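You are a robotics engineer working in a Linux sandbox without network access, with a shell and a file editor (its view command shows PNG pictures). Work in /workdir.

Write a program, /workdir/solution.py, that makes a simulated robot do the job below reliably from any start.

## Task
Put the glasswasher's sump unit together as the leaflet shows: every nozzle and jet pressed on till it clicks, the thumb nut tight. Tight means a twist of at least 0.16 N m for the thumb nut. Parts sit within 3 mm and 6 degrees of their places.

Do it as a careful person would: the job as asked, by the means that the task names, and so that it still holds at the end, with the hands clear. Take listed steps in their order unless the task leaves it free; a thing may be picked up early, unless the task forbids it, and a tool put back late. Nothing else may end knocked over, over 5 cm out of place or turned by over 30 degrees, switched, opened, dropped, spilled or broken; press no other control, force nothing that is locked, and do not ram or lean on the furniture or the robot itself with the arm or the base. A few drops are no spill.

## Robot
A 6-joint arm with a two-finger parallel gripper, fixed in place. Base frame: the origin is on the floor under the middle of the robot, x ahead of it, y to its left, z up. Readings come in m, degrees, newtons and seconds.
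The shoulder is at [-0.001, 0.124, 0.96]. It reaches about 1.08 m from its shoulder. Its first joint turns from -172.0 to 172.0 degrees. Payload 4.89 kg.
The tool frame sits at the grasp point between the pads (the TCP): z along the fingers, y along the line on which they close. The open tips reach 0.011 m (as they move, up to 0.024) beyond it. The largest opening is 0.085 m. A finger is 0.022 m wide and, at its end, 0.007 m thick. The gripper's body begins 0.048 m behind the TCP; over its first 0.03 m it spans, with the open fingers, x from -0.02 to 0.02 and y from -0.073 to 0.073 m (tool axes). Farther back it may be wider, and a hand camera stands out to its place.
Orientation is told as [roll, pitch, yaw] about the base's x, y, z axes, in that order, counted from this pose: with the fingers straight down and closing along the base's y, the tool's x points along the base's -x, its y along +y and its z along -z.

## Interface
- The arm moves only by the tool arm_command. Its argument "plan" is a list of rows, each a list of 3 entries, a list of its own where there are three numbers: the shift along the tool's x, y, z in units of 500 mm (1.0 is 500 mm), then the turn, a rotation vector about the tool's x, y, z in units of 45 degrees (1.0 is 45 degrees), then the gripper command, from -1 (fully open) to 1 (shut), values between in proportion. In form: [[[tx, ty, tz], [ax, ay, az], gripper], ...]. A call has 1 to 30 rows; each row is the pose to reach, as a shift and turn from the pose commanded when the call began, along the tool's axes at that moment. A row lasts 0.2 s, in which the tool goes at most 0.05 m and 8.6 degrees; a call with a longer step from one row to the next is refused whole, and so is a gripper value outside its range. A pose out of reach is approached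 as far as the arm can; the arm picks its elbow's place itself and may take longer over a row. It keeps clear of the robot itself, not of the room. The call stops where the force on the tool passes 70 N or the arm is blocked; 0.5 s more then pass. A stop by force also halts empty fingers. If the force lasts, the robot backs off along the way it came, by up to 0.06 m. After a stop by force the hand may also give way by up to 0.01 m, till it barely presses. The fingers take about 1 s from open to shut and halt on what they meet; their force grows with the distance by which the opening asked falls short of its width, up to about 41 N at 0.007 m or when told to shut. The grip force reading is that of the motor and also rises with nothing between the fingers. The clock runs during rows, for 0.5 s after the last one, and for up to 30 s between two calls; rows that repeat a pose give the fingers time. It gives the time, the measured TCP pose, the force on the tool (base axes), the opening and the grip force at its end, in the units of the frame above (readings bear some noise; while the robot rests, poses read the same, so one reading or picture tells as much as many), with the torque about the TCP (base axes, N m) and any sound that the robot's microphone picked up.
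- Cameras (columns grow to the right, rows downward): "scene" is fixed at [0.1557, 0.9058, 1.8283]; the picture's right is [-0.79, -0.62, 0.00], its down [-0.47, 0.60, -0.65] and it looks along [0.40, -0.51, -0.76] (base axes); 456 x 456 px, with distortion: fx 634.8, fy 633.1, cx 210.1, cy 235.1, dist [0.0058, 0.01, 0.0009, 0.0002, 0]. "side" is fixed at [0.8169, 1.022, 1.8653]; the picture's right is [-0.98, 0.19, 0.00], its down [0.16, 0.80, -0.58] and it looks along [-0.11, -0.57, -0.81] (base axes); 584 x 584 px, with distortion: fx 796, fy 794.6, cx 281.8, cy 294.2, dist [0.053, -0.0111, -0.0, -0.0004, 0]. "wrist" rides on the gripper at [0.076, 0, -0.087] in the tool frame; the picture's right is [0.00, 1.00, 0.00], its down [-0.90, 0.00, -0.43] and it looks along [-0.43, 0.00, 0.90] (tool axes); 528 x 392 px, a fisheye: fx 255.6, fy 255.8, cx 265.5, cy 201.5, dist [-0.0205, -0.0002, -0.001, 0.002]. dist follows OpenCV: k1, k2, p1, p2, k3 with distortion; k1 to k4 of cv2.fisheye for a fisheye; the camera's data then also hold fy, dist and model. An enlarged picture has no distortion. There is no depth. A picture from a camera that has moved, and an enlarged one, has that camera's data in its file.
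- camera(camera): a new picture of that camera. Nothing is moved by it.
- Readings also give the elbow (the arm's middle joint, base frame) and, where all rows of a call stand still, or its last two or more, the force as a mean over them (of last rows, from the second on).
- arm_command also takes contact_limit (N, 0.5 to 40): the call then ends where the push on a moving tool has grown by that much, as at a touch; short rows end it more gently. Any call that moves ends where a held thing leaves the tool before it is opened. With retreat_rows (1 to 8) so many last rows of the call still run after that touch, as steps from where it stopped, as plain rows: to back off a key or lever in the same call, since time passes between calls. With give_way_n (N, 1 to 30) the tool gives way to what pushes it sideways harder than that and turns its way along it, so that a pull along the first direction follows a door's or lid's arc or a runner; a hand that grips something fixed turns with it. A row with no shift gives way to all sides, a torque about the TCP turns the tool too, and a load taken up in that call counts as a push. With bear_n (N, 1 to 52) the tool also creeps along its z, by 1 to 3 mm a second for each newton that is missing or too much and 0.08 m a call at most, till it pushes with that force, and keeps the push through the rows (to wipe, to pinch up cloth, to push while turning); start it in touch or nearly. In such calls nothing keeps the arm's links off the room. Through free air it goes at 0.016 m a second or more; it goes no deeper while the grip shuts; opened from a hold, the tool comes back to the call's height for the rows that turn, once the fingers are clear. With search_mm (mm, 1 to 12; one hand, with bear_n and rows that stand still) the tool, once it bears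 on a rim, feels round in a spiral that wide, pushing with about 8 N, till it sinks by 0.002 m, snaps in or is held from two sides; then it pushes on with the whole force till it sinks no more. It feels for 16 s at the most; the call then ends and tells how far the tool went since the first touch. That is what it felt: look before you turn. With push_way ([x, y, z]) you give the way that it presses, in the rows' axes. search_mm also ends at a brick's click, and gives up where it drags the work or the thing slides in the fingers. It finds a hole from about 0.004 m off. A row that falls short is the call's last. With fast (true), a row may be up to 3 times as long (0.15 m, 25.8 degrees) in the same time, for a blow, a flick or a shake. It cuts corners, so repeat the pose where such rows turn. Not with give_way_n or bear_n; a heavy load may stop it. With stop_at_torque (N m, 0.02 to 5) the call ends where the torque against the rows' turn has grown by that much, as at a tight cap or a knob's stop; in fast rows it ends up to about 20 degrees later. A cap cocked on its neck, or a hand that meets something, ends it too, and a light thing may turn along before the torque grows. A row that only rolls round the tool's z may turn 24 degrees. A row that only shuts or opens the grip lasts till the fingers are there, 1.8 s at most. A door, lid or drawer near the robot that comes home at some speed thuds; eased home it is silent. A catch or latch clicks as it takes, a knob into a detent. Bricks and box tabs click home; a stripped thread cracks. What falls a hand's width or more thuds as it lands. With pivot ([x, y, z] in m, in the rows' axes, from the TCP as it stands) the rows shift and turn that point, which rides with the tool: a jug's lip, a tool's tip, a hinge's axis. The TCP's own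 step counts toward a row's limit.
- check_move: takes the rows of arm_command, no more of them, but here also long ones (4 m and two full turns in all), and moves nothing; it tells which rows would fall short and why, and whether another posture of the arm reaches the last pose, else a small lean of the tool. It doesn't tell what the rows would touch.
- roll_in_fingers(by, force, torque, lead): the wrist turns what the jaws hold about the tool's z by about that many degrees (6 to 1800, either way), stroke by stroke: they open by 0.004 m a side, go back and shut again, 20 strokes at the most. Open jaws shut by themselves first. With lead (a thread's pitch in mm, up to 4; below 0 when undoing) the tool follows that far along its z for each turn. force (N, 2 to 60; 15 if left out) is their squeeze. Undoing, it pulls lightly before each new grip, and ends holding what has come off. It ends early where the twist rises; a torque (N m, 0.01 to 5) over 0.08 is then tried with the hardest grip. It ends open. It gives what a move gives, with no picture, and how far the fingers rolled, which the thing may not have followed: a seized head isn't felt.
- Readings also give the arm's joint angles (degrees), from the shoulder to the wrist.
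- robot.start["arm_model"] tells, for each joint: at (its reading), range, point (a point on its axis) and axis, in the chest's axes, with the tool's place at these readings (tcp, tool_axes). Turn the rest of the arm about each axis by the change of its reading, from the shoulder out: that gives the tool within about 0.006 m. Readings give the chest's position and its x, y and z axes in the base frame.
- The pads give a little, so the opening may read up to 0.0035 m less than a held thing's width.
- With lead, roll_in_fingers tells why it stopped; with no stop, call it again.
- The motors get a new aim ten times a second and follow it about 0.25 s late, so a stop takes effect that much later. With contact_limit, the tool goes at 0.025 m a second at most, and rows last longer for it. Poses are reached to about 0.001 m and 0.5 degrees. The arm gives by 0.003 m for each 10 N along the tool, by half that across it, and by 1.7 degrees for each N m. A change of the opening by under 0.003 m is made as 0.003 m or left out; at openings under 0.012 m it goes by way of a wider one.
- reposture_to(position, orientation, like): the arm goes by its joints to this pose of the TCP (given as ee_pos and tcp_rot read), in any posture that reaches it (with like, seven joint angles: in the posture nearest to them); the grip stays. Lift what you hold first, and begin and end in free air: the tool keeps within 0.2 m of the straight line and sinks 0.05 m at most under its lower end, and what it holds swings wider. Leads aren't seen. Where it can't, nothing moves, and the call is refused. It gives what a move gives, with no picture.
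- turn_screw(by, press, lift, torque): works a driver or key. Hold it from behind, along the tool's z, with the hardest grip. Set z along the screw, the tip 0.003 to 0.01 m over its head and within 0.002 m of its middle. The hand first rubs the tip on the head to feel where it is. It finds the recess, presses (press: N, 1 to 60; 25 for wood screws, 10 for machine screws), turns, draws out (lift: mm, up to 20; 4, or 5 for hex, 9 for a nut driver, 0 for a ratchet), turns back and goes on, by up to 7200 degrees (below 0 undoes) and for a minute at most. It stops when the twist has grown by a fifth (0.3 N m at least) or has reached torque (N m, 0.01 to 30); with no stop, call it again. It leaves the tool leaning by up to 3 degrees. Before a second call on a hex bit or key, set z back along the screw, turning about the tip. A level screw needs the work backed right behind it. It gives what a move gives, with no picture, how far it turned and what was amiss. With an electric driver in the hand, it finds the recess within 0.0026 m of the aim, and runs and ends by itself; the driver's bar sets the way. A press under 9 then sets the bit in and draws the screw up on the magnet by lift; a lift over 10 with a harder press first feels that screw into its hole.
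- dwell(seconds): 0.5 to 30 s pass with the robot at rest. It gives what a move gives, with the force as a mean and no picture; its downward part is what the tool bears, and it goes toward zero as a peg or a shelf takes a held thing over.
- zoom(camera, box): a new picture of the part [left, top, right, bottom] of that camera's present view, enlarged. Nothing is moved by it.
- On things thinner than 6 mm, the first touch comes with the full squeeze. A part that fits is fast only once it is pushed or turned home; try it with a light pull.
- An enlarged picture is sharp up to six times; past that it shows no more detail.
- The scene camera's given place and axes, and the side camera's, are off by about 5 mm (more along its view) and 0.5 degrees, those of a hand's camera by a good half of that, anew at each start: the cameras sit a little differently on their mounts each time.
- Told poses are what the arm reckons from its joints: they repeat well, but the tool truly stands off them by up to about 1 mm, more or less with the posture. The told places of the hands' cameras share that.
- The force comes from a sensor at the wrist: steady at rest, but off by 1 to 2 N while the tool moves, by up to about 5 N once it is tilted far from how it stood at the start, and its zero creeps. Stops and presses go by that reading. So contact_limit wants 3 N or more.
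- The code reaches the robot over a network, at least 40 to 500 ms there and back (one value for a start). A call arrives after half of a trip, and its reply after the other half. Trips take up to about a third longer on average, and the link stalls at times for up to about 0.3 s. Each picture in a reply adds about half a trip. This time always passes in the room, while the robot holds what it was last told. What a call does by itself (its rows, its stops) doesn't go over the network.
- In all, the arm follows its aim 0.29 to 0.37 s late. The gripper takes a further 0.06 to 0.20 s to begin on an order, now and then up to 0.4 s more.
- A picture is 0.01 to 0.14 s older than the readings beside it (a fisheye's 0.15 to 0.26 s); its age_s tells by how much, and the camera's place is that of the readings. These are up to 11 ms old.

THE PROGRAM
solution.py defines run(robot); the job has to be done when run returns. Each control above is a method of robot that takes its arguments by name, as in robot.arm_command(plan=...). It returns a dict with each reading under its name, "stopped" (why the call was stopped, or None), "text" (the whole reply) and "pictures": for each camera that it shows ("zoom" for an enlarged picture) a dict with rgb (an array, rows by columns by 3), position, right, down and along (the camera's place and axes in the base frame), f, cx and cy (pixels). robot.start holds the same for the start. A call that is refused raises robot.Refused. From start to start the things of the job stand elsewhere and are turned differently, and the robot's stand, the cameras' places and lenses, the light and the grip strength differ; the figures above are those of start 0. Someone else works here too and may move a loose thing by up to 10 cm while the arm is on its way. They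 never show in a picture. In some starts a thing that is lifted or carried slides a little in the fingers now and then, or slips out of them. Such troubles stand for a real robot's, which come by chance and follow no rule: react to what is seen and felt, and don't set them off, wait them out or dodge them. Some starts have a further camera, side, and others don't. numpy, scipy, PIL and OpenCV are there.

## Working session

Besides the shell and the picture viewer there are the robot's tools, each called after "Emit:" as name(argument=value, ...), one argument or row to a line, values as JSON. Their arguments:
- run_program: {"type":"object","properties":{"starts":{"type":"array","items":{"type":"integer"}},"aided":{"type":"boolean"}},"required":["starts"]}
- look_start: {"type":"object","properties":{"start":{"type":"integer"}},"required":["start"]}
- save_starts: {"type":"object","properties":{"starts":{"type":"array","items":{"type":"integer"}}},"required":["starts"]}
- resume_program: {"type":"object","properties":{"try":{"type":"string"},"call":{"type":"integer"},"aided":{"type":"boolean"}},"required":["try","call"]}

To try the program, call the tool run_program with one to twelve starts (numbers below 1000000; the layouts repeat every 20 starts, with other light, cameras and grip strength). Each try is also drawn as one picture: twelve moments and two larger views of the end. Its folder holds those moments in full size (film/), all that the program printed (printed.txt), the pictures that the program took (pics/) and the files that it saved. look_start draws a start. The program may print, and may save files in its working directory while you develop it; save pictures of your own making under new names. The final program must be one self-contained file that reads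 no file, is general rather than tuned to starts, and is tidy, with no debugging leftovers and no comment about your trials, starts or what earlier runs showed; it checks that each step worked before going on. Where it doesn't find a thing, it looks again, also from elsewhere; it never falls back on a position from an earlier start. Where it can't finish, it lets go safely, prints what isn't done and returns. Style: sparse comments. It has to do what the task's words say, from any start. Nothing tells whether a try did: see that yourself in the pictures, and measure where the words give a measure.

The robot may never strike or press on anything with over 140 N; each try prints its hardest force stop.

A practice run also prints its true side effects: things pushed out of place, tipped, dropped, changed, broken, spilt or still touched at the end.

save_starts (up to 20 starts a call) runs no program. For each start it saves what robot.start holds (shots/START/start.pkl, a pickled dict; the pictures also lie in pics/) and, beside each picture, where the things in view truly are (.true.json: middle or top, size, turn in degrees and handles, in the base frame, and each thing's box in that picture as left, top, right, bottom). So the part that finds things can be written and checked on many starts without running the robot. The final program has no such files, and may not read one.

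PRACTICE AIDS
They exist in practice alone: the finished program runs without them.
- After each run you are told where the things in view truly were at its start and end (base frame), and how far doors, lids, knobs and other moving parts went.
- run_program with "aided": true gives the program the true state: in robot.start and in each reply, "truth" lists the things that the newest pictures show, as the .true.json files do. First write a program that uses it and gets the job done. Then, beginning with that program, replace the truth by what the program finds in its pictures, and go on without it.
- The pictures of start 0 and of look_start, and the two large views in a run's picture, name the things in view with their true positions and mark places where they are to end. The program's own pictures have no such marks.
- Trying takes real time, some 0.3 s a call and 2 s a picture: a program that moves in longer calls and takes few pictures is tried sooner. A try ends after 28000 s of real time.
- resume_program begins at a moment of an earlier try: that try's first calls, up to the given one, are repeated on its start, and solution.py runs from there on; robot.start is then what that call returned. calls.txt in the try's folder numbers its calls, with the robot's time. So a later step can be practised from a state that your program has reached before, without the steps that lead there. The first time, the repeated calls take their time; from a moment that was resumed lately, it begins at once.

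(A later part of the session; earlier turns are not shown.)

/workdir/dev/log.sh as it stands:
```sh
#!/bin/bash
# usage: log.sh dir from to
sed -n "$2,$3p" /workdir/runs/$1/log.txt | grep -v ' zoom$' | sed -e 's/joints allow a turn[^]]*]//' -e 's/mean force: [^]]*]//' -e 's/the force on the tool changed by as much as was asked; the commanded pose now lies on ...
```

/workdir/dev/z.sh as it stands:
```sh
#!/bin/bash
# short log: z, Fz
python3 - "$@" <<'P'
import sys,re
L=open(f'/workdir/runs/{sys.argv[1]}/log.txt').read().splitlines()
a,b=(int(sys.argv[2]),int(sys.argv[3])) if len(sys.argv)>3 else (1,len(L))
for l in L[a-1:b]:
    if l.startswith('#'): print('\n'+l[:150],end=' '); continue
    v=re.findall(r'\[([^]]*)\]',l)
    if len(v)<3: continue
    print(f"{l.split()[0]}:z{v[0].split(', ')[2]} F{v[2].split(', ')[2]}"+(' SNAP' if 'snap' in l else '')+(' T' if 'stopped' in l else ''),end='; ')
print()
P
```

Emit:
run_program(
  starts=[40,42,44,46,48,49],
)

```text
start 40: the program ran to its end; ended at 512 s after 320 calls; force stops 0; side effects: none; picture: runs/021_start40/film.png
truly, at the start (base frame, m): sump plate middle [0.666, 0.241, 0.799], turned -90.0 degrees; fine filter middle [0.775, 0.006, 0.744], turned -90.0 degrees; scrap strainer middle [0.824, 0.201, 0.74], turned -10.0 degrees; overflow pipe middle [0.533, -0.24, 0.745], turned -111.0 degrees; bearing ring middle [0.766, 0.461, 0.736], turned -89.0 degrees; wash arm middle [0.679, 0.593, 0.739], turned -179.0 degrees; spacer bush middle [0.507, 0.227, 0.728], turned 177.0 degrees; rinse arm middle [0.68, 0.525, 0.737], turned -179.0 degrees; bearing ring middle [0.691, 0.459, 0.736], turned -89.0 degrees; wash nozzle middle [0.792, -0.225, 0.728], turned -5.0 degrees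; wash nozzle middle [0.489, -0.072, 0.728], turned 21.0 degrees; wash nozzle middle [0.497, 0.13, 0.728], turned 137.0 degrees; wash nozzle middle [0.927, -0.076, 0.728], turned 100.0 degrees; rinse jet middle [0.502, -0.004, 0.728], turned 46.0 degrees; rinse jet middle [0.548, -0.029, 0.734], turned 91.0 degrees; rinse jet middle [0.648, -0.225, 0.728], turned 67.0 degrees
truly, at the end (base frame, m): sump plate middle [0.666, 0.241, 0.799], turned -90.0 degrees; fine filter middle [0.616, 0.326, 0.76], turned -49.0 degrees; scrap strainer middle [0.616, 0.325, 0.774], turned 10.0 degrees; overflow pipe middle [0.616, 0.156, 0.767], turned -62.0 degrees; bearing ring middle [0.766, 0.461, 0.736], turned -89.0 degrees; wash arm middle [0.666, 0.24, 0.813], turned 94.0 degrees; spacer bush middle [0.507, 0.227, 0.728], turned 177.0 degrees; rinse arm middle [0.68, 0.525, 0.737], turned -179.0 degrees; bearing ring middle [0.666, 0.24, 0.797], turned -93.0 degrees; wash nozzle middle [0.75, 0.362, 0.752], turned 126.0 degrees; wash nozzle middle [0.662, 0.3, 0.826], turned 115.0 degrees; wash nozzle middle [0.67, 0.181, 0.826], turned 111.0 degrees; wash nozzle middle [0.674, 0.126, 0.826], turned 84.0 degrees; rinse jet middle [0.502, -0.004, 0.728], turned 46.0 degrees; rinse jet middle [0.548, -0.029, 0.734], turned 91.0 degrees; rinse jet middle [0.648, -0.225, 0.728], turned 67.0 degrees
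Trying again: the wash arm didn't go on
Trying again: the wash nozzle fell off its peg
Trying again: the wash nozzle isn't where it was
Trying again: the wash nozzle isn't where it was
Trying again: the wash nozzle isn't where it was
Trying again: the wash nozzle isn't where it was
Not done: the wash nozzle couldn't be fitted

start 42: the program ran to its end; ended at 348 s after 235 calls; force stops 0; side effects: arms filter is still touched; picture: runs/021_start42/film.png
truly, at the start (base frame, m): sump plate middle [0.567, 0.034, 0.799], turned -90.0 degrees; fine filter middle [0.675, -0.194, 0.744], turned -90.0 degrees; scrap strainer middle [0.382, -0.293, 0.74], turned -103.0 degrees; overflow pipe middle [0.651, -0.43, 0.745], turned 73.0 degrees; bearing ring middle [0.65, 0.243, 0.736], turned -91.0 degrees; wash arm middle [0.567, 0.379, 0.739], turned 179.0 degrees; spacer bush middle [0.391, 0.006, 0.728], turned -146.0 degrees; rinse arm middle [0.566, 0.311, 0.737], turned 179.0 degrees; bearing ring middle [0.575, 0.244, 0.736], turned -91.0 degrees; wash nozzle middle [0.44, -0.183, 0.734], turned 124.0 degrees; wash nozzle middle [0.581, -0.421, 0.728], turned -37.0 degrees; wash nozzle middle [0.421, 0.064, 0.728], turned -93.0 degrees; wash nozzle middle [0.389, -0.059, 0.728], turned -23.0 degrees; rinse jet middle [0.439, -0.224, 0.734], turned -51.0 degrees; rinse jet middle [0.391, -0.128, 0.728], turned 103.0 degrees; rinse jet middle [0.489, -0.436, 0.728], turned -84.0 degrees
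truly, at the end (base frame, m): sump plate middle [0.567, 0.034, 0.799], turned -90.0 degrees; fine filter middle [0.518, 0.119, 0.809], turned -79.0 degrees; scrap strainer middle [0.382, -0.293, 0.74], turned -103.0 degrees; overflow pipe middle [0.517, -0.051, 0.767], turned 104.0 degrees; bearing ring middle [0.65, 0.243, 0.736], turned -91.0 degrees; wash arm middle [0.567, 0.379, 0.739], turned 179.0 degrees; spacer bush middle [0.391, 0.006, 0.728], turned -146.0 degrees; rinse arm middle [0.566, 0.311, 0.737], turned 179.0 degrees; bearing ring middle [0.575, 0.244, 0.736], turned -91.0 degrees; wash nozzle middle [0.44, -0.183, 0.734], turned 124.0 degrees; wash nozzle middle [0.581, -0.421, 0.728], turned -37.0 degrees; wash nozzle middle [0.421, 0.064, 0.728], turned -93.0 degrees; wash nozzle middle [0.389, -0.059, 0.728], turned -23.0 degrees; rinse jet middle [0.439, -0.224, 0.734], turned -51.0 degrees; rinse jet middle [0.391, -0.128, 0.728], turned 103.0 degrees; rinse jet middle [0.489, -0.436, 0.728], turned -84.0 degrees
Trying again: the fine filter didn't go on
Trying again: the fine filter didn't go on
Trying again: the fine filter didn't go on
Trying again: the fine filter didn't go on
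Trying again: the fine filter didn't go on
Not done: the fine filter couldn't be fitted

start 44: the program ran to its end; ended at 1050 s after 460 calls; force stops 0; side effects: none; picture: runs/021_start44/film.png
truly, at the start (base frame, m): sump plate middle [0.567, 0.134, 0.799], turned -90.0 degrees; fine filter middle [0.675, -0.094, 0.744], turned -90.0 degrees; scrap strainer middle [0.675, -0.168, 0.746], turned -90.0 degrees; overflow pipe middle [0.512, -0.339, 0.745], turned -6.0 degrees; bearing ring middle [0.654, 0.361, 0.736], turned -91.0 degrees; wash arm middle [0.571, 0.497, 0.739], turned 179.0 degrees; spacer bush middle [0.44, 0.369, 0.734], turned -122.0 degrees; rinse arm middle [0.57, 0.429, 0.737], turned 179.0 degrees; bearing ring middle [0.579, 0.363, 0.736], turned -91.0 degrees; wash nozzle middle [0.393, 0.032, 0.728], turned 121.0 degrees; wash nozzle middle [0.395, -0.269, 0.728], turned -102.0 degrees; wash nozzle middle [0.425, 0.171, 0.728], turned 24.0 degrees; wash nozzle middle [0.585, -0.309, 0.728], turned -34.0 degrees; rinse jet middle [0.424, -0.339, 0.728], turned -108.0 degrees; rinse jet middle [0.69, -0.314, 0.728], turned -178.0 degrees; rinse jet middle [0.706, 0.079, 0.728], turned -143.0 degrees
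truly, at the end (base frame, m): sump plate middle [0.567, 0.134, 0.799], turned -90.0 degrees; fine filter middle [0.517, 0.219, 0.76], turned -51.0 degrees; scrap strainer middle [0.517, 0.219, 0.774], turned -60.0 degrees; overflow pipe middle [0.517, 0.05, 0.767], turned 34.0 degrees; bearing ring middle [0.567, 0.134, 0.862], turned -111.0 degrees; wash arm middle [0.566, 0.134, 0.813], turned 91.0 degrees; spacer bush middle [0.566, 0.134, 0.832], turned -143.0 degrees; rinse arm middle [0.566, 0.134, 0.851], turned -179.0 degrees; bearing ring middle [0.567, 0.134, 0.797], turned -114.0 degrees; wash nozzle middle [0.566, 0.194, 0.826], turned -127.0 degrees; wash nozzle middle [0.565, 0.249, 0.826], turned -13.0 degrees; wash nozzle middle [0.567, 0.074, 0.827], turned -70.0 degrees; wash nozzle middle [0.567, 0.019, 0.826], turned -83.0 degrees; rinse jet middle [0.674, 0.136, 0.862], turned -33.0 degrees; rinse jet middle [0.458, 0.132, 0.862], turned -137.0 degrees; rinse jet middle [0.511, 0.133, 0.862], turned 140.0 degrees
Trying again: the fine filter isn't where it was
Trying again: the hand was held up on its way
Trying again: the spacer bush slipped out
Trying again: the spacer bush isn't where it was

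start 46: the program ran to its end; ended at 831 s after 432 calls; force stops 0; side effects: none; picture: runs/021_start46/film.png
truly, at the start (base frame, m): sump plate middle [0.621, 0.151, 0.799], turned -90.0 degrees; fine filter middle [0.725, -0.094, 0.744], turned -90.0 degrees; scrap strainer middle [0.862, -0.217, 0.74], turned -150.0 degrees; overflow pipe middle [0.719, -0.232, 0.751], turned -90.0 degrees; bearing ring middle [0.712, 0.358, 0.736], turned -90.0 degrees; wash arm middle [0.627, 0.492, 0.739], turned 180.0 degrees; spacer bush middle [0.786, 0.293, 0.728], turned -17.0 degrees; rinse arm middle [0.627, 0.424, 0.737], turned 180.0 degrees; bearing ring middle [0.637, 0.358, 0.736], turned -90.0 degrees; wash nozzle middle [0.587, -0.081, 0.734], turned -90.0 degrees; wash nozzle middle [0.44, 0.103, 0.728], turned -95.0 degrees; wash nozzle middle [0.75, -0.314, 0.728], turned 11.0 degrees; wash nozzle middle [0.433, 0.054, 0.728], turned -163.0 degrees; rinse jet middle [0.49, -0.308, 0.728], turned -54.0 degrees; rinse jet middle [0.487, -0.212, 0.734], turned -15.0 degrees; rinse jet middle [0.488, -0.154, 0.734], turned -164.0 degrees
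truly, at the end (base frame, m): sump plate middle [0.621, 0.151, 0.799], turned -90.0 degrees; fine filter middle [0.571, 0.236, 0.76], turned -40.0 degrees; scrap strainer middle [0.57, 0.236, 0.774], turned -119.0 degrees; overflow pipe middle [0.571, 0.066, 0.767], turned -85.0 degrees; bearing ring middle [0.621, 0.151, 0.862], turned -100.0 degrees; wash arm middle [0.621, 0.152, 0.813], turned 91.0 degrees; spacer bush middle [0.621, 0.151, 0.832], turned -27.0 degrees; rinse arm middle [0.621, 0.151, 0.851], turned -179.0 degrees; bearing ring middle [0.621, 0.151, 0.797], turned -102.0 degrees; wash nozzle middle [0.62, 0.212, 0.826], turned -106.0 degrees; wash nozzle middle [0.621, 0.092, 0.826], turned -75.0 degrees; wash nozzle middle [0.622, 0.036, 0.827], turned -29.0 degrees; wash nozzle middle [0.62, 0.267, 0.826], turned -67.0 degrees; rinse jet middle [0.676, 0.152, 0.862], turned -19.0 degrees; rinse jet middle [0.487, -0.212, 0.734], turned -15.0 degrees; rinse jet middle [0.488, -0.154, 0.734], turned -164.0 degrees
Trying again: the hand was held up on its way
Trying again: the wash nozzle slipped out
Trying again: there is no room to take the spacer bush
Trying again: the spacer bush isn't where it was
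Trying again: there is no room to take the spacer bush
Trying again: the fingers met something
Trying again: the fingers met something
Trying again: there is no room to take the rinse jet
Trying again: there is no room to take the rinse jet
Trying again: there is no room to take the rinse jet
Trying again: there is no room to take the rinse jet
Trying again: there is no room to take the rinse jet
Not done: the rinse jet couldn't be fitted

start 48: the program ran to its end; ended at 876 s after 442 calls; force stops 0; side effects: none; picture: runs/021_start48/film.png
truly, at the start (base frame, m): sump plate middle [0.686, -0.403, 0.799], turned -135.0 degrees; fine filter middle [0.592, -0.634, 0.744], turned -135.0 degrees; scrap strainer middle [0.633, -0.833, 0.74], turned 164.0 degrees; overflow pipe middle [0.377, -0.768, 0.745], turned 26.0 degrees; bearing ring middle [0.891, -0.313, 0.736], turned -135.0 degrees; wash arm middle [0.925, -0.158, 0.739], turned 135.0 degrees; spacer bush middle [0.726, -0.18, 0.734], turned -85.0 degrees; rinse arm middle [0.877, -0.207, 0.737], turned 135.0 degrees; bearing ring middle [0.837, -0.261, 0.736], turned -135.0 degrees; wash nozzle middle [0.741, -0.555, 0.728], turned -130.0 degrees; wash nozzle middle [0.625, -0.245, 0.728], turned 69.0 degrees; wash nozzle middle [0.451, -0.378, 0.728], turned 8.0 degrees; wash nozzle middle [0.296, -0.719, 0.728], turned 11.0 degrees; rinse jet middle [0.817, -0.477, 0.728], turned -2.0 degrees; rinse jet middle [0.421, -0.404, 0.728], turned -36.0 degrees; rinse jet middle [0.242, -0.654, 0.728], turned 50.0 degrees
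truly, at the end (base frame, m): sump plate middle [0.685, -0.403, 0.799], turned -135.0 degrees; fine filter middle [0.71, -0.308, 0.76], turned -89.0 degrees; scrap strainer middle [0.71, -0.307, 0.774], turned -170.0 degrees; overflow pipe middle [0.59, -0.428, 0.767], turned 81.0 degrees; bearing ring middle [0.685, -0.403, 0.862], turned -150.0 degrees; wash arm middle [0.685, -0.402, 0.813], turned 46.0 degrees; spacer bush middle [0.685, -0.402, 0.832], turned -79.0 degrees; rinse arm middle [0.686, -0.403, 0.851], turned 136.0 degrees; bearing ring middle [0.685, -0.403, 0.797], turned -150.0 degrees; wash nozzle middle [0.727, -0.359, 0.826], turned -33.0 degrees; wash nozzle middle [0.644, -0.445, 0.826], turned -25.0 degrees; wash nozzle middle [0.605, -0.485, 0.826], turned -9.0 degrees; wash nozzle middle [0.766, -0.32, 0.826], turned 147.0 degrees; rinse jet middle [0.725, -0.441, 0.862], turned 55.0 degrees; rinse jet middle [0.608, -0.327, 0.862], turned -20.0 degrees; rinse jet middle [0.763, -0.478, 0.862], turned 96.0 degrees

start 49: the program ran to its end; ended at 428 s after 263 calls; force stops 0; side effects: none; picture: runs/021_start49/film.png
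truly, at the start (base frame, m): sump plate middle [0.664, 0.045, 0.799], turned -90.0 degrees; fine filter middle [0.775, -0.194, 0.744], turned -90.0 degrees; scrap strainer middle [0.753, -0.424, 0.74], turned 83.0 degrees; overflow pipe middle [0.955, -0.311, 0.745], turned 18.0 degrees; bearing ring middle [0.759, 0.258, 0.736], turned -95.0 degrees; wash arm middle [0.685, 0.398, 0.739], turned 175.0 degrees; spacer bush middle [0.511, 0.092, 0.728], turned -160.0 degrees; rinse arm middle [0.679, 0.33, 0.737], turned 175.0 degrees; bearing ring middle [0.684, 0.264, 0.736], turned -95.0 degrees; wash nozzle middle [0.491, -0.308, 0.728], turned 23.0 degrees; wash nozzle middle [0.542, -0.156, 0.734], turned 45.0 degrees; wash nozzle middle [0.568, -0.401, 0.728], turned -168.0 degrees; wash nozzle middle [0.624, -0.436, 0.728], turned 36.0 degrees; rinse jet middle [0.492, -0.09, 0.728], turned 68.0 degrees; rinse jet middle [0.522, -0.011, 0.728], turned 103.0 degrees; rinse jet middle [0.546, -0.208, 0.734], turned -71.0 degrees
truly, at the end (base frame, m): sump plate middle [0.664, 0.045, 0.799], turned -90.0 degrees; fine filter middle [0.614, 0.129, 0.76], turned -79.0 degrees; scrap strainer middle [0.614, 0.129, 0.774], turned 123.0 degrees; overflow pipe middle [0.614, -0.041, 0.767], turned 27.0 degrees; bearing ring middle [0.759, 0.258, 0.736], turned -95.0 degrees; wash arm middle [0.664, 0.045, 0.813], turned 91.0 degrees; spacer bush middle [0.511, 0.092, 0.728], turned -160.0 degrees; rinse arm middle [0.679, 0.33, 0.737], turned 175.0 degrees; bearing ring middle [0.664, 0.045, 0.797], turned -119.0 degrees; wash nozzle middle [0.664, -0.015, 0.826], turned 114.0 degrees; wash nozzle middle [0.541, -0.16, 0.734], turned 49.0 degrees; wash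 nozzle middle [0.663, 0.105, 0.827], turned 160.0 degrees; wash nozzle middle [0.665, -0.07, 0.826], turned 7.0 degrees; rinse jet middle [0.492, -0.09, 0.728], turned 68.0 degrees; rinse jet middle [0.522, -0.011, 0.728], turned 103.0 degrees; rinse jet middle [0.546, -0.208, 0.734], turned -70.0 degrees
Trying again: the fingers didn't get the wash nozzle
Trying again: the fingers didn't get the wash nozzle
Trying again: the fingers didn't get the wash nozzle
Trying again: the fingers didn't get the wash nozzle
Trying again: the fingers didn't get the wash nozzle
Trying again: the fingers didn't get the wash nozzle
Not done: the wash nozzle couldn't be fitted
```

```bash
cd /workdir; ls -la runs | tail -7; for d in runs/021_*; do echo == $d; cat $d/printed.txt | tail -8; done
```

```text
drwxr-xr-x  4 agent agent 4096 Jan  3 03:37 020_start21
drwxr-xr-x  4 agent agent 4096 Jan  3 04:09 021_start40
drwxr-xr-x  4 agent agent 4096 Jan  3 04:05 021_start42
drwxr-xr-x  4 agent agent 4096 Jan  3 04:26 021_start44
drwxr-xr-x  4 agent agent 4096 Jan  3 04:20 021_start46
drwxr-xr-x  4 agent agent 4096 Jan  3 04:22 021_start48
drwxr-xr-x  4 agent agent 4096 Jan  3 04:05 021_start49
== runs/021_start40
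Trying again: the wash arm didn't go on
Trying again: the wash nozzle fell off its peg
Trying again: the wash nozzle isn't where it was
Trying again: the wash nozzle isn't where it was
Trying again: the wash nozzle isn't where it was
Trying again: the wash nozzle isn't where it was
Not done: the wash nozzle couldn't be fitted
== runs/021_start42
Trying again: the fine filter didn't go on
Trying again: the fine filter didn't go on
Trying again: the fine filter didn't go on
Trying again: the fine filter didn't go on
Trying again: the fine filter didn't go on
Not done: the fine filter couldn't be fitted
== runs/021_start44
Trying again: the fine filter isn't where it was
Trying again: the hand was held up on its way
Trying again: the spacer bush slipped out
Trying again: the spacer bush isn't where it was
== runs/021_start46
Trying again: the fingers met something
Trying again: the fingers met something
Trying again: there is no room to take the rinse jet
Trying again: there is no room to take the rinse jet
Trying again: there is no room to take the rinse jet
Trying again: there is no room to take the rinse jet
Trying again: there is no room to take the rinse jet
Not done: the rinse jet couldn't be fitted
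== runs/021_start48
== runs/021_start49
Trying again: the fingers didn't get the wash nozzle
Trying again: the fingers didn't get the wash nozzle
Trying again: the fingers didn't get the wash nozzle
Trying again: the fingers didn't get the wash nozzle
Trying again: the fingers didn't get the wash nozzle
Trying again: the fingers didn't get the wash nozzle
Not done: the wash nozzle couldn't be fitted
```

```bash
cd /workdir && grep '^#' runs/021_start48/log.txt | grep -v "grasp\|seen\|mount" | sed -e 's/at=\[[^]]*\]//' -e 's/, / /g' | tr '\n' ' ' | sed 's/# ----/\n/g' | cut -c1-1500; echo; dev/z.sh 021_start48 | grep "# left" | sed -e 's/[0-9]*:z//g' | cut -c1-200 | tail -14
```

```text
# misfit 0.1 10 
 overflow pipe # held q=0.51  d=[-0.0 -0.5 -1.0] r=[0.1 0.6 -0.0] # seat q=0.76  d=[-0.1 0.2 -0.1] r=[0.0 -0.0 0.0] # left 0.9 # done q=0.54  d=[0.4 -0.8 0.2] r=[-0.0 -0.0 -0.0] 
 fine filter # held q=0.81  d=[0.2 -0.7 -0.2] r=[0.2 -0.0 -0.0] # seat q=0.74  d=[0.9 -0.5 0.2] r=[0.0 -0.0 0.0] # left 0.4 # done q=0.87  d=[1.2 -0.3 0.0] r=[0.0 -0.0 -0.0] 
 scrap strainer # held q=0.68  d=[-0.2 -0.5 -0.1] r=[0.1 0.0 -0.0] # seat q=0.84  d=[1.0 -0.6 0.0] r=[-0.0 -0.0 -0.0] # left 0.0 # done q=0.87  d=[1.0 -0.1 0.1] r=[-0.0 0.0 0.0] 
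 bearing ring # held q=0.81  d=[0.8 -0.7 0.8] r=[0.1 0.1 -0.0] # seat q=0.82  d=[0.1 -0.1 -0.0] r=[-0.0 0.0 0.0] # left 50.1 # left 49.6 # left 50.2 # left 50.2 # left -1.5 # done q=0.62  d=[-0.7 -0.1 -0.1] r=[0.0 -0.0 -0.0] 
 wash arm # held q=0.68  d=[-0.8 -0.2 0.7] r=[-0.1 -0.8 0.0] # seat q=0.85  d=[-0.2 0.1 -0.0] r=[-0.0 -0.0 -0.0] # left -1.7 # done q=0.53  d=[0.1 0.4 -0.1] r=[0.0 -0.0 -0.0] 
 wash nozzle # held q=0.62  d=[0.1 -0.1 -0.1] r=[0.5 -0.1 -0.0] # seat q=0.84  d=[0.1 0.5 0.0] r=[-0.0 0.0 -0.0] # left 3.4 # clicked 1 # done q=0.61  d=[0.7 0.3 -0.0] r=[0.0 0.0 0.0] 
 wash nozzle # held q=0.69  d=[0.2 0.2 0.1] r=[0.0 -0.1 -0.0] # seat q=0.94  d=[0.5 -0.2 0.0] r=[0.0 -0.0 0.0] # left 3.1 # clicked 1 # done q=0.71  d=[0.6 -0.1 0.0] r=[-0.0 0.0 0.0] 
 wash nozzle # held q=0.71  d=[0.6 0.1 -0.8] r=[-0.1 0.0 -0.0] # seat q=0.86  d=[0.6 0.3 0.0] r=[-0.0 0.0 0.0] # left 0.6 # clicked 1 # done q=0.44  d=[1.3 0.3 0.0] r=[0.0 -0.0 -0.0] 
 wash nozzle # held q=0.72  d=[0.1 -0.4 -0.2] r=[0.2 -0.0 -0.1] # held q=0.70  d=[0.2 -0.0 0.0] r=[0.0 0.1 -0.0] # seat q=0.94  d=[0.1 0.7 0.0] r=[0.0 -0.0 0.0] # left -0.1 # clicked 1 # done q=0.69  d=[0.3 0.2 0.0] r=[-0.0 0.0 0.0] 
 spacer bush # held q=0.86  d=[0.0 -0.3 -0.4] r=[0.1 -0.1 -0.0] # seat q=0.73  d=[0.2 0.0 0.0] r=[-0.0 0.0 0.0] # left -0.7 # done q=0.57  d=[0.3 -0.2 -0.0] r=[0.0 0.0 0.0] 
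 rinse arm # held q=0.69  d=[0.1 0.0 0.0] r=[-0.0 -0.3 0.0] # seat q=0.75  d=[0.2 0.2 -0.0] r=[-0.0 0.0 0.0] # left -1.0 # done q=0.66  d=[-0.5 0.5 -0.1] r=[0.0 -0.0 -0.0] 
 bearing ring # held q=0.81  d=[0.2 -0.0 -0.1] r=[0.1 0.0 -0.0] # seat q=0.78  d=[0.2 0.1 -0.0] r=[-0.0 0.0 0.0] # left 0.1 # done q=0.73  d=[0.0 0.3 -0.2] r=[0.0 0.0 0.0] 
 thumb nut # held q=0.59  d=[0.5 0.0 -0.6] r=[0.1 0.2 -0.0] # seat q=0.80  d=[0.1 0.4 0.0] r=[0.0 0.0 0.0] # left 9.3 # nut proud -0.5 # done q=0.38  d=[0.4 -0.1 0.1] r=[0.0 0.0 0.0] 
 rinse jet # held q=0.62  d=[0.9 0.1 0.1] r=[-0.0 -0.0 0.0] # held q=0.66  d=[0.5 -0.0 -0.4] r=[-0.0 -0.2 0.0] # seat q=0.92  d=[-0.4 0.6 0.0] r=[0.0 0.0 0.0] # left -1.3 # clicked 1 # done q=0.58  d=[-0.5 0.5 0.0] r=[-0.0 0.0 0.0] 
 rinse jet # held q=0.69  d=[0.7 0.2 -1.0] r=[-0.2 -0.2 0.1] # held q=0.66  d=[-0.1 -0.1 0.2] r=[0.1 -0.2 0.0] # seat q=0.94  d=[-0.2 0.7 0.0] r=[-0.0 -0.0 0.0] # left -1.4 # clicked 1 # done q=0.64  d=[-1.1 0.3 0.0] r=[-0.0 -0.0 -0.0] 
 rinse jet # held q=0.58  d=[-0.3 -0.3 0.1] r=[0.3 -0.4 -0.0] # seat q=0.96  d=[0.2 1.6 0.0] r=[0.0 0.0 -0.0] # left -1.7 # clicked 1 # done q=0.56  d=[0.0 -0.5 -0.0] r=[-0.0 0.0 0.0] 
 rinse jet # held q=0.65  d=[0.1 -0.3 -0.1] r=[-0.1 -0.0 0.1] # held q=0.67  d=[-0.2 -0.6 0.5] r=[0.5 0.3 -0.0] # seat q=1.00  d=[0.5 -0.4 0.0] r=[-0.0 -0.0 0.0] # left -1.7 # clicked 1 # done q=0.63  d=[0.1 0.3 -0.0] r=[-0.0 -0.0 -0.0] # unit 810.4 704.9 170.3 # plate q=0.00  d=[-0.7 -0.9 0.0] r=[-0.0 0.0 -0.3] # swing q=0.87  d=[-0.7 0.0 -0.0] r=[-0.0 0.0 0.3] # swing q=0.86  d=[-0.3 -0.6 -0.0] r=[0.0 0.0 0.1] # askew [np.float64(0.1) np.float64(0.3)] # final overflow pipe q=0.70  d=[-1.0 -0.4 0.0] r=[0.0 0.0 0.0] # final fine filter q=0.55  d=[-3.0 -1.9 0.0] r=[-0.0 0.0 0.0] # final scrap strainer q=0.81  d=[-0.1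 -0.9 0.0] r=[-0.0 0.0 0.0] # final bearing ring q=0.30  d=[3.2 -4.7 0.0] r=[-0.0 -0.0 -0.0] # final wash arm q=0.25  d=[-1.7 -4.8 -0.0] r=[0.0 -0.0 -0.0] # final wash nozzle q=0.82  d=[-0.4 0.4 0.0] r=[-0.0 -0.0 -0.0] # final wash nozzle q=0.86  d=[-0.9 0.0 -0.0] r=[-0.0 -0.0 -0.0] # final wash nozzle q=0.84  d=[-0.4 0.5 0.0] r=[-0.0 0.0 0.0] # final wash nozzle q=0.90  d=[-1.0 -0.2 -0.0] r=[-0.0 0.0 0.0] # final spacer bush q=0.27  d=[2.9 1.6 0.0] r=[-0.0 0.0 0.0] # final rinse arm q=0.47  d=[2.6 -3.7 -0.0] r=[0.0 0.0 0.0] # final bearing ring q=0.25  d=[2.2 -0.9 0.0] r=[-0.0 0.0 0.0] # final thumb nut q=0.93  d=[-0.3 -0.4 -0.0] r=[-0.0 -0.0 -0.0] # final rinse jet q=1.00  d=[-0.2 -0.4 -0.0] r=[0.0 0.0 0.0] # final rinse jet q=0.84  d=[-0.5 -0.4 -0.0] r=[-0.0 -0.0 -0.0] # final rinse jet q=0.97  d=[-0.1 -0.9 -0.0] r=[-0.0 0.0 0.0] # final rinse jet q=0.85  d=[-0.

# left -1.5 832.7 F0.7; 832.6 F0.7; 917.9 F0.2; 
# left -1.7 832.9 F0.7; 832.8 F0.5; 918.8 F0.3; 
# left 3.4 846.5 F11.9; 845.9 F16.3; 844.2 F19.4; 843.8 F23.9; 839.5 F21.5 SNAP; 839.9 F3.9; 
# left 3.1 847.1 F8.8; 841.3 F12.1 SNAP; 841.8 F0.9; 
# left 0.6 842.7 F11.2; 841.8 F15.5; 841.3 F20.0; 839.8 F23.7; 838.8 F27.3; 836.9 F29.8; 832.5 F26.7 SNAP; 834.2 F6.5; 
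# left -0.1 842.9 F11.1; 841.2 F13.3; 840.3 F16.7; 836.2 F14.5 SNAP; 837.6 F3.4; 
# left -0.7 859.4 F0.2; 859.4 F0.5; 918.3 F0.1; 
# left -1.0 867.6 F0.9; 867.6 F0.4; 918.0 F0.1; 
# left 0.1 880.5 F1.0; 880.6 F0.6; 918.4 F0.2; 
# left 9.3 898.6 F0.8; 896.4 F0.7; 896.3 F0.8 T; 896.3 F0.7; 896.3 F0.9; 933.9 F0.7; 933.8 F0.5; 909.9 F1.4 T; 
# left -1.3 877.8 F12.1; 876.8 F16.5 SNAP; 877.6 F3.7; 
# left -1.4 878.7 F9.9; 876.8 F20.0 SNAP; 878.0 F3.4; 
# left -1.7 876.0 F6.3; 873.5 F15.1; 872.7 F20.3; 871.9 F24.8; 870.7 F29.4; 868.4 F29.9 SNAP; 871.5 F8.1; 
# left -1.7 875.8 F5.1; 873.1 F13.3; 872.1 F16.2 SNAP; 873.9 F4.8; 
```

```bash
cd /workdir && grep -n '^#' runs/021_start42/log.txt | grep -v "left" | sed -e 's/, / /g' | head -30; dev/z.sh 021_start42 | grep "# left" | sed -n 2,6p
```

```text
23:# misfit 0.1 10
33:# ---- overflow pipe
34:# grasp 18 [12.0 0.0 46.0] 21.3
37:# seen q=0.81 at=[652.4 -431.2 720.3] d=[0.2 -0.5 0.3] r=[0.0 -0.0 -0.0]
44:# held q=0.53 at=[12.7 -0.0 45.5] d=[0.4 -0.0 -0.5] r=[-0.1 0.5 0.0]
46:# seat q=0.72 at=[567.7 33.9 719.9] d=[-0.2 -0.1 -0.1] r=[0.0 -0.0 0.0]
55:# done q=0.57 at=[518.6 -51.9 742.2] d=[0.4 -0.7 0.2] r=[-0.0 0.0 0.0]
56:# ---- fine filter
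57:# grasp 0 [0.0 0.0 39.0] 15.3
60:# seen q=0.88 at=[675.6 -193.8 726.5] d=[0.3 0.0 0.5] r=[-0.0 -0.0 0.0]
67:# held q=0.77 at=[-0.4 -0.1 38.2] d=[-0.3 -0.1 -0.3] r=[-0.1 -0.1 -0.0]
69:# seat q=0.77 at=[568.5 34.4 720.2] d=[0.6 0.4 0.2] r=[0.0 0.0 0.0]
116:# RETRY the fine filter didn't go on
120:# held q=0.77 at=[-0.4 -0.2 38.2] d=[0.0 -0.2 0.0] r=[0.0 -0.2 0.0]
122:# seat q=0.77 at=[568.1 34.1 720.2] d=[0.3 0.1 0.2] r=[0.0 0.0 0.0]
168:# RETRY the fine filter didn't go on
172:# held q=0.80 at=[-0.1 0.4 38.4] d=[0.3 0.7 0.2] r=[-0.1 -0.3 0.0]
174:# seat q=0.77 at=[568.2 34.6 720.1] d=[0.4 0.6 0.2] r=[0.0 0.0 0.0]
222:# RETRY the fine filter didn't go on
226:# held q=0.80 at=[-0.5 0.4 38.2] d=[-0.3 -0.1 -0.2] r=[-0.1 -0.3 -0.0]
228:# seat q=0.77 at=[568.5 34.5 720.2] d=[0.6 0.4 0.2] r=[0.0 0.0 0.0]
276:# RETRY the fine filter didn't go on
280:# held q=0.80 at=[-0.6 0.3 38.2] d=[-0.1 -0.1 0.0] r=[0.0 -0.0 0.0]
282:# seat q=0.77 at=[568.4 34.4 720.1] d=[0.5 0.4 0.2] r=[0.0 0.0 -0.0]
330:# RETRY the fine filter didn't go on
332:# mount [-0.0011750396278780836 0.0023126519701243227 0.00040639474831291687 6.560718010007053e-05 0.0037246716354956202 -0.0009337170949639801] cpu 19
# left 4.8 61:z788.0 F-1.8; 62:z785.6 F0.6 T; 
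# left 5.4 63:z787.9 F-1.7; 64:z785.0 F-0.8 T; 
# left 4.8 65:z788.3 F-2.1; 66:z785.4 F-0.2 T; 
# left 5.2 67:z787.8 F-2.3; 68:z785.3 F-0.4 T; 
# left 5.1 69:z787.9 F-2.0; 70:z787.9 F-0.8 T; 
```

```bash
cd /workdir && dev/log.sh 021_start42 70 92 150; for s in 40 44 46 49; do echo == $s; dev/z.sh 021_start$s | grep "# left" | grep -v "; *$.*XX" | sed -e 's/[0-9]*:z//g' | grep "F[1-9][0-9]\." | cut -c1-200; done
```

```text
57 mv 2 t=100 [518.7 119.5 814.2] [0.2 0.3 -20.1] F [0.6 -0.3 0.3] M [0.07 0.08 0.0] w=49.2 | 
58 mv 3 t=101 [518.8 119.5 798.4] [0.2 0.3 -20.0] F [0.3 -0.4 0.6] M [0.07 0.03 0.01] w=49.2 | 
59 mv 2 t=102 [518.0 118.9 798.3] [0.2 0.3 -20.1] F [0.2 0.1 0.5] M [0.0 0.02 0.02] w=49.2 | 
60 mv 16 lim=4 t=105 [518.0 119.8 785.0] [-0.1 -0.1 -19.5] F [1.1 -0.1 -0.4] M [0.01 0.04 -0.02] w=49.2 |  stopped in row 13: TOUCH
# left 4.8
61 mv 1 t=106 [517.7 119.8 788.0] [-0.1 -0.1 -19.5] F [0.4 -0.3 -1.8] M [0.02 0.07 0.0] w=49.2 | 
62 mv 9 lim=4 t=108 [518.0 120.0 785.6] [-0.1 -0.1 -19.5] F [0.6 -0.6 0.6] M [0.1 0.04 -0.02] w=49.2 |  stopped in row 6: TOUCH
# left 5.4
63 mv 1 t=109 [517.8 119.9 787.9] [-0.1 -0.1 -19.5] F [0.1 0.0 -1.7] M [0.0 0.02 -0.01] w=49.2 | 
64 mv 9 lim=4 t=111 [518.1 118.6 785.0] [0.0 -0.1 -19.5] F [0.8 0.3 -0.8] M [-0.01 0.06 0.0] w=49.2 |  stopped in row 6: TOUCH
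# left 4.8
65 mv 1 t=112 [518.0 118.7 788.3] [-0.1 -0.1 -19.5] F [0.0 -0.4 -2.1] M [0.05 0.04 -0.02] w=49.2 | 
66 mv 9 lim=4 t=114 [518.3 119.5 785.4] [-0.1 -0.1 -19.5] F [0.4 -0.5 -0.2] M [0.03 0.04 -0.01] w=49.2 |  stopped in row 6: TOUCH
# left 5.2
67 mv 1 t=115 [518.3 119.8 787.8] [-0.3 0.0 -19.6] F [-1.5 -1.6 -2.3] M [-0.06 0.13 0.01] w=49.2 | 
68 mv 10 lim=4 t=117 [517.1 119.0 785.3] [-0.1 -0.2 -19.6] F [0.6 0.2 -0.4] M [0.01 0.02 -0.01] w=49.2 |  stopped in row 7: TOUCH
# left 5.1
69 mv 1 t=118 [516.9 119.0 787.9] [-0.1 -0.1 -19.5] F [0.2 -0.6 -2.0] M [0.09 0.03 0.01] w=49.2 | 
70 mv 10 lim=4 t=119 [518.3 119.1 787.9] [-0.1 0.1 -19.5] F [-0.4 -0.2 -0.8] M [0.02 0.01 0.02] w=49.2 |  stopped in row 4: TOUCH
# left 7.7
71 mv 1 t=120 [518.5 119.0 791.4] [-0.1 0.0 -19.5] F [0.1 0.3 0.1] M [-0.04 0.01 -0.01] w=49.2 | 
72 mv 12 lim=4 t=122 [517.7 120.0 791.1] [-0.1 0.0 -19.5] F [0.3 -0.3 0.7] M [0.01 0.02 0.0] w=49.2 |  stopped in row 5: TOUCH
# left 10.9
== 40
# left 3.4 847.2 F12.9; 846.7 F17.3; 845.2 F21.3; 844.7 F26.0; 839.3 F22.3 SNAP; 840.3 F2.9; 
# left 3.2 847.1 F11.7; 846.6 F15.9; 845.2 F18.8; 844.8 F24.1; 839.6 F21.8 SNAP; 840.4 F2.1; 
# left -0.7 841.8 F12.0; 839.9 F14.9; 838.8 F19.1; 835.3 F17.4 SNAP; 836.8 F4.7; 
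# left -0.1 843.1 F16.4; 842.7 F20.4; 842.0 F25.3; 841.5 F29.7; 837.8 F29.6; 840.6 F7.7; 
== 44
# left 3.7 847.4 F12.4; 846.8 F18.0; 845.4 F20.5; 843.8 F25.7; 842.8 F29.7; 838.6 F25.9 SNAP; 839.3 F1.9; 
# left 4.0 847.4 F13.9; 846.9 F17.8; 845.3 F22.3; 844.8 F27.0; 839.5 F22.6 SNAP; 840.1 F3.1; 
# left -0.7 840.9 F12.6; 840.1 F16.7; 836.0 F14.6 SNAP; 836.9 F3.6; 
# left 0.3 842.4 F12.7; 841.7 F17.9; 840.2 F20.1; 839.2 F25.6; 835.3 F23.6 SNAP; 837.1 F3.4; 
# left -1.2 878.4 F13.5; 877.2 F16.0 SNAP; 878.1 F2.8; 
# left -1.3 878.3 F12.7; 877.9 F18.1; 877.4 F23.8; 876.2 F26.7 SNAP; 877.5 F4.5; 
# left -1.2 875.9 F6.2; 872.7 F14.4 SNAP; 874.2 F3.9; 
# left -1.4 875.6 F5.6; 873.2 F15.4; 871.9 F18.2 SNAP; 873.8 F4.3; 
== 46
# left 2.4 845.0 F11.6; 844.1 F15.8; 840.4 F15.6 SNAP; 840.8 F3.8; 
# left 3.9 846.2 F11.3; 845.4 F17.3; 844.0 F20.8; 843.3 F26.0; 841.8 F28.7; 838.5 F29.3; 838.0 F34.3; 837.8 F41.1; 837.6 F48.0; 837.5 F52.2; 838.8 F3.9; 
# left -0.1 842.1 F13.3; 841.1 F18.9; 839.4 F22.0; 838.0 F24.3; 834.6 F25.0; 833.2 F27.3 SNAP; 834.9 F4.6; 
# left -0.4 841.2 F12.5; 839.4 F14.1; 838.7 F18.7; 834.8 F16.9 SNAP; 836.3 F3.6; 
# left -1.0 878.5 F12.7; 877.6 F18.3; 876.5 F20.7 SNAP; 877.8 F3.0; 
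# left -1.0 878.4 F11.2; 877.6 F16.8; 877.1 F22.4; 876.1 F25.9 SNAP; 877.4 F3.4; 
== 49
# left 3.8 846.3 F12.9; 845.0 F15.6; 840.6 F14.5 SNAP; 841.0 F4.6; 
# left 4.5 847.0 F11.5; 846.1 F17.8; 844.7 F21.9; 844.3 F26.0; 842.0 F28.9; 837.9 F24.7 SNAP; 838.6 F4.7; 
# left -0.2 841.9 F12.7; 840.6 F15.0; 836.1 F13.6 SNAP; 837.4 F3.3; 
```

```bash
cd /workdir && n=$(grep -n "clicked 0" runs/021_start40/log.txt | cut -d: -f1); dev/log.sh 021_start40 $((n-17)) $((n+30)) 170; echo; n=$(grep -n "clicked 0" runs/021_start46/log.txt | cut -d: -f1); dev/log.sh 021_start46 $((n-2)) $((n+22)) 150
```

```text
266 mv 1 t=419 [618.7 -52.0 751.7] [-0.2 0.3 -19.9] F [-0.2 -0.1 1.1] M [-0.01 -0.05 0.02] w=19.8 |  
267 mv 3 t=420 [618.6 -51.8 791.9] [-0.2 0.3 -19.9] F [-0.2 -0.5 0.0] M [0.06 -0.04 -0.01] w=19.8 | 
268 mv 30 t=427 [666.9 386.1 881.4] [0.0 0.2 89.5] F [0.0 0.2 0.6] M [-0.02 -0.03 -0.01] w=19.8 | 
# held q=0.67 at=[0.1 0.2 26.1] d=[0.3 0.2 0.2] r=[0.2 0.1 0.0]
# seat q=0.86 at=[665.8 240.5 800.8] d=[-0.2 -0.0 0.0] r=[0.0 -0.0 0.0]
271 mv 2 t=429 [666.9 358.8 872.0] [0.2 4.8 89.5] F [0.6 0.8 0.2] M [-0.11 0.05 0.01] w=19.8 | 
272 mv 3 t=430 [666.9 359.1 856.1] [0.2 4.8 89.5] F [0.2 0.1 0.2] M [-0.03 0.01 0.0] w=19.8 | 
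273 mv 11 lim=4 t=433 [667.3 357.8 844.7] [0.2 4.8 89.5] F [0.3 0.1 4.0] M [-0.03 0.03 0.01] w=19.8 | 
# left -0.1
274 mv 2 t=435 [667.0 358.1 843.1] [-0.1 4.9 89.8] F [0.4 -1.7 16.4] M [-0.14 0.16 0.03] w=19.8 | 
275 mv 1 t=436 [667.3 358.2 842.7] [-0.3 4.9 89.7] F [0.2 -2.2 20.4] M [-0.15 0.1 0.0] w=19.8 | 
276 mv 1 t=437 [667.0 358.2 842.0] [-0.5 4.8 89.8] F [1.1 -3.6 25.3] M [-0.11 0.11 0.03] w=20.1 | 
277 mv 1 t=438 [666.7 358.2 841.5] [-0.4 4.8 89.8] F [0.2 -4.0 29.7] M [-0.13 0.15 0.04] w=20.1 | 
278 mv 1 t=439 [666.2 358.4 837.8] [-0.4 4.8 89.8] F [0.3 -3.0 29.6] M [-0.15 0.18 0.04] w=19.8 | 
279 mv 2 t=440 [667.4 358.5 840.6] [-0.1 4.8 89.8] F [0.0 -0.8 7.7] M [0.01 0.0 0.01] w=19.8 | 
# clicked 0
280 mv 6 t=442 [667.1 355.4 849.5] [0.1 0.4 89.8] F [0.1 0.5 -0.1] M [-0.07 -0.01 -0.01] w=19.8 | 
# held q=0.54 at=[-0.5 0.3 24.0] d=[-0.6 0.1 -2.1] r=[-0.7 0.2 -0.0]
282 mv 1 t=444 [667.0 355.5 849.6] [0.1 0.4 89.8] F [0.2 0.4 0.0] M [-0.06 0.0 -0.01] w=23.9 |  
283 mv 1 t=445 [667.0 355.5 849.5] [0.1 0.4 89.8] F [0.2 0.1 0.1] M [-0.03 0.01 -0.01] w=32.3 |  
284 mv 2 t=447 [666.8 355.7 882.0] [0.0 0.4 89.8] F [0.0 0.3 -0.1] M [-0.06 -0.01 -0.01] w=32.3 | 
# standing q=0.09 at=[671.8 357.3 822.7] d=[5.3 1.8 -0.1] r=[0.0 0.0 0.0]
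# RETRY the wash nozzle fell off its peg
286 mv 3 t=448 [666.8 355.6 902.2] [0.1 0.4 89.8] F [0.0 0.5 -0.1] M [-0.06 -0.02 -0.01] w=32.3 | 
# ---- wash nozzle
287 mv 16 t=452 [742.8 355.6 991.8] [-0.1 0.1 0.1] F [-0.4 -0.1 0.3] M [0.0 -0.09 -0.01] w=85.1 | 
# scan [('rinse arm' [0.68 0.525 0.726]) ('bearing ring' [0.766 0.46 0.734]) ('spacer bush' [0.659 0.284 0.742])]
289 mv 5 t=456 [622.0 328.6 992.0] [-0.1 0.0 0.2] F [0.1 -0.1 0.3] M [0.02 0.0 -0.02] w=85.1 | 
# scan [('spacer bush' [0.506 0.226 0.72]) ('rinse arm' [0.679 0.525 0.726]) ('wash nozzle' [0.752 0.362 0.742])]
# grasp 0 [0.0 0.0 35.0] 11.0
291 mv 10 t=461 [752.6 362.1 820.0] [-0.1 -0.1 20.1] F [0.2 -0.1 1.0] M [-0.01 0.01 0.0] w=33.8 | 
# seen q=0.23 at=[753.5 362.1 741.8] d=[1.2 -0.3 0.0] r=[0.0 0.0 0.0]
# RETRY the wash nozzle isn't where it was
293 mv 3 t=462 [752.6 362.2 841.0] [-0.1 -0.1 20.1] F [0.2 0.1 0.2] M [-0.03 0.0 -0.03] w=33.8 | 
# ---- wash nozzle
294 mv 9 t=465 [828.1 363.1 991.8] [-0.1 0.1 0.0] F [-0.1 0.6 0.2] M [-0.08 -0.03 -0.01] w=85.1 | 
# scan [('bearing ring' [0.766 0.461 0.734])]
296 mv 3 t=468 [864.5 317.4 991.1] [-0.1 0.1 0.0] F [-0.1 0.2 0.1] M [-0.04 -0.05 0.0] w=85.1 | 
# scan [('bearing ring' [0.766 0.461 0.734])]

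172 mv 1 t=283 [620.5 212.8 837.5] [0.5 -4.7 -90.1] F [-3.1 0.9 52.2] M [-0.2 0.19 -0.14] w=19.6 | 
173 mv 3 t=284 [620.7 212.7 838.8] [-0.1 -4.2 -89.8] F [0.3 -0.5 3.9] M [0.17 -0.08 0.03] w=19.6 | 
# clicked 0
174 mv 4 t=286 [620.8 210.4 843.3] [-0.6 0.2 -89.6] F [-0.3 -0.1 -1.2] M [0.08 -0.04 -0.01] w=19.6 | 
# held q=0.50 at=[-2.1 -0.5 23.7] d=[-2.2 -0.4 -1.8] r=[0.6 -0.2 0.0]
176 mv 1 t=288 [620.8 210.5 843.3] [-0.3 -0.3 -89.6] F [-0.6 0.2 0.0] M [-0.04 -0.07 -0.01] w=23.2 |  
177 mv 1 t=289 [620.8 210.5 843.3] [-0.3 -0.3 -89.6] F [-0.3 0.2 0.2] M [-0.01 -0.04 -0.01] w=31.2 |  
178 mv 2 t=290 [620.5 210.5 882.7] [-0.2 -0.2 -89.6] F [-0.2 0.2 0.1] M [-0.03 -0.03 -0.01] w=31.2 | 
# standing q=0.55 at=[620.4 211.6 822.7] d=[0.0 1.1 0.2] r=[0.0 -0.0 0.0]
180 mv 1 t=291 [620.5 210.5 882.5] [-0.3 -0.3 -89.6] F [-0.4 0.4 0.3] M [-0.05 -0.05 -0.01] w=0.0 |  
181 mv 3 t=293 [620.1 214.1 870.2] [0.0 -4.4 -89.6] F [-0.3 -0.3 1.0] M [0.06 -0.01 0.03] w=0.0 | 
182 mv 8 lim=4 t=295 [620.5 214.5 858.8] [0.0 -4.3 -89.6] F [-0.4 0.3 1.2] M [0.02 -0.05 0.02] w=0.0 | 
183 mv 2 t=296 [620.1 214.9 857.4] [0.1 -4.3 -89.7] F [-0.1 2.0 12.6] M [0.14 -0.05 -0.01] w=0.0 | 
184 mv 1 t=297 [620.5 215.0 856.5] [0.2 -4.4 -89.6] F [-0.9 1.2 16.2] M [0.05 -0.03 0.0] w=0.0 | 
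185 mv 1 t=298 [620.4 214.7 854.0] [0.3 -4.3 -89.6] F [-0.2 2.4 18.1] M [0.06 -0.03 0.03] w=0.0 |  heard: snap
186 mv 2 t=299 [620.5 214.5 854.6] [-0.1 -4.5 -89.6] F [-0.5 0.0 2.7] M [0.01 -0.04 0.0] w=0.0 | 
# clicked 1
187 mv 3 t=300 [620.3 214.7 859.8] [-0.1 -4.5 -89.6] F [-0.5 -0.5 0.6] M [0.07 -0.07 0.01] w=0.0 | 
188 mv 4 t=302 [620.1 214.3 879.1] [-0.1 -4.5 -89.6] F [0.2 -0.2 -0.2] M [0.01 0.04 -0.02] w=0.0 | 
# done q=0.43 at=[620.6 211.0 818.5] d=[0.2 0.1 0.0] r=[-0.0 0.0 0.0]
# ---- wash nozzle
# grasp 25 [8.0 -0.0 28.0] 22.8
```

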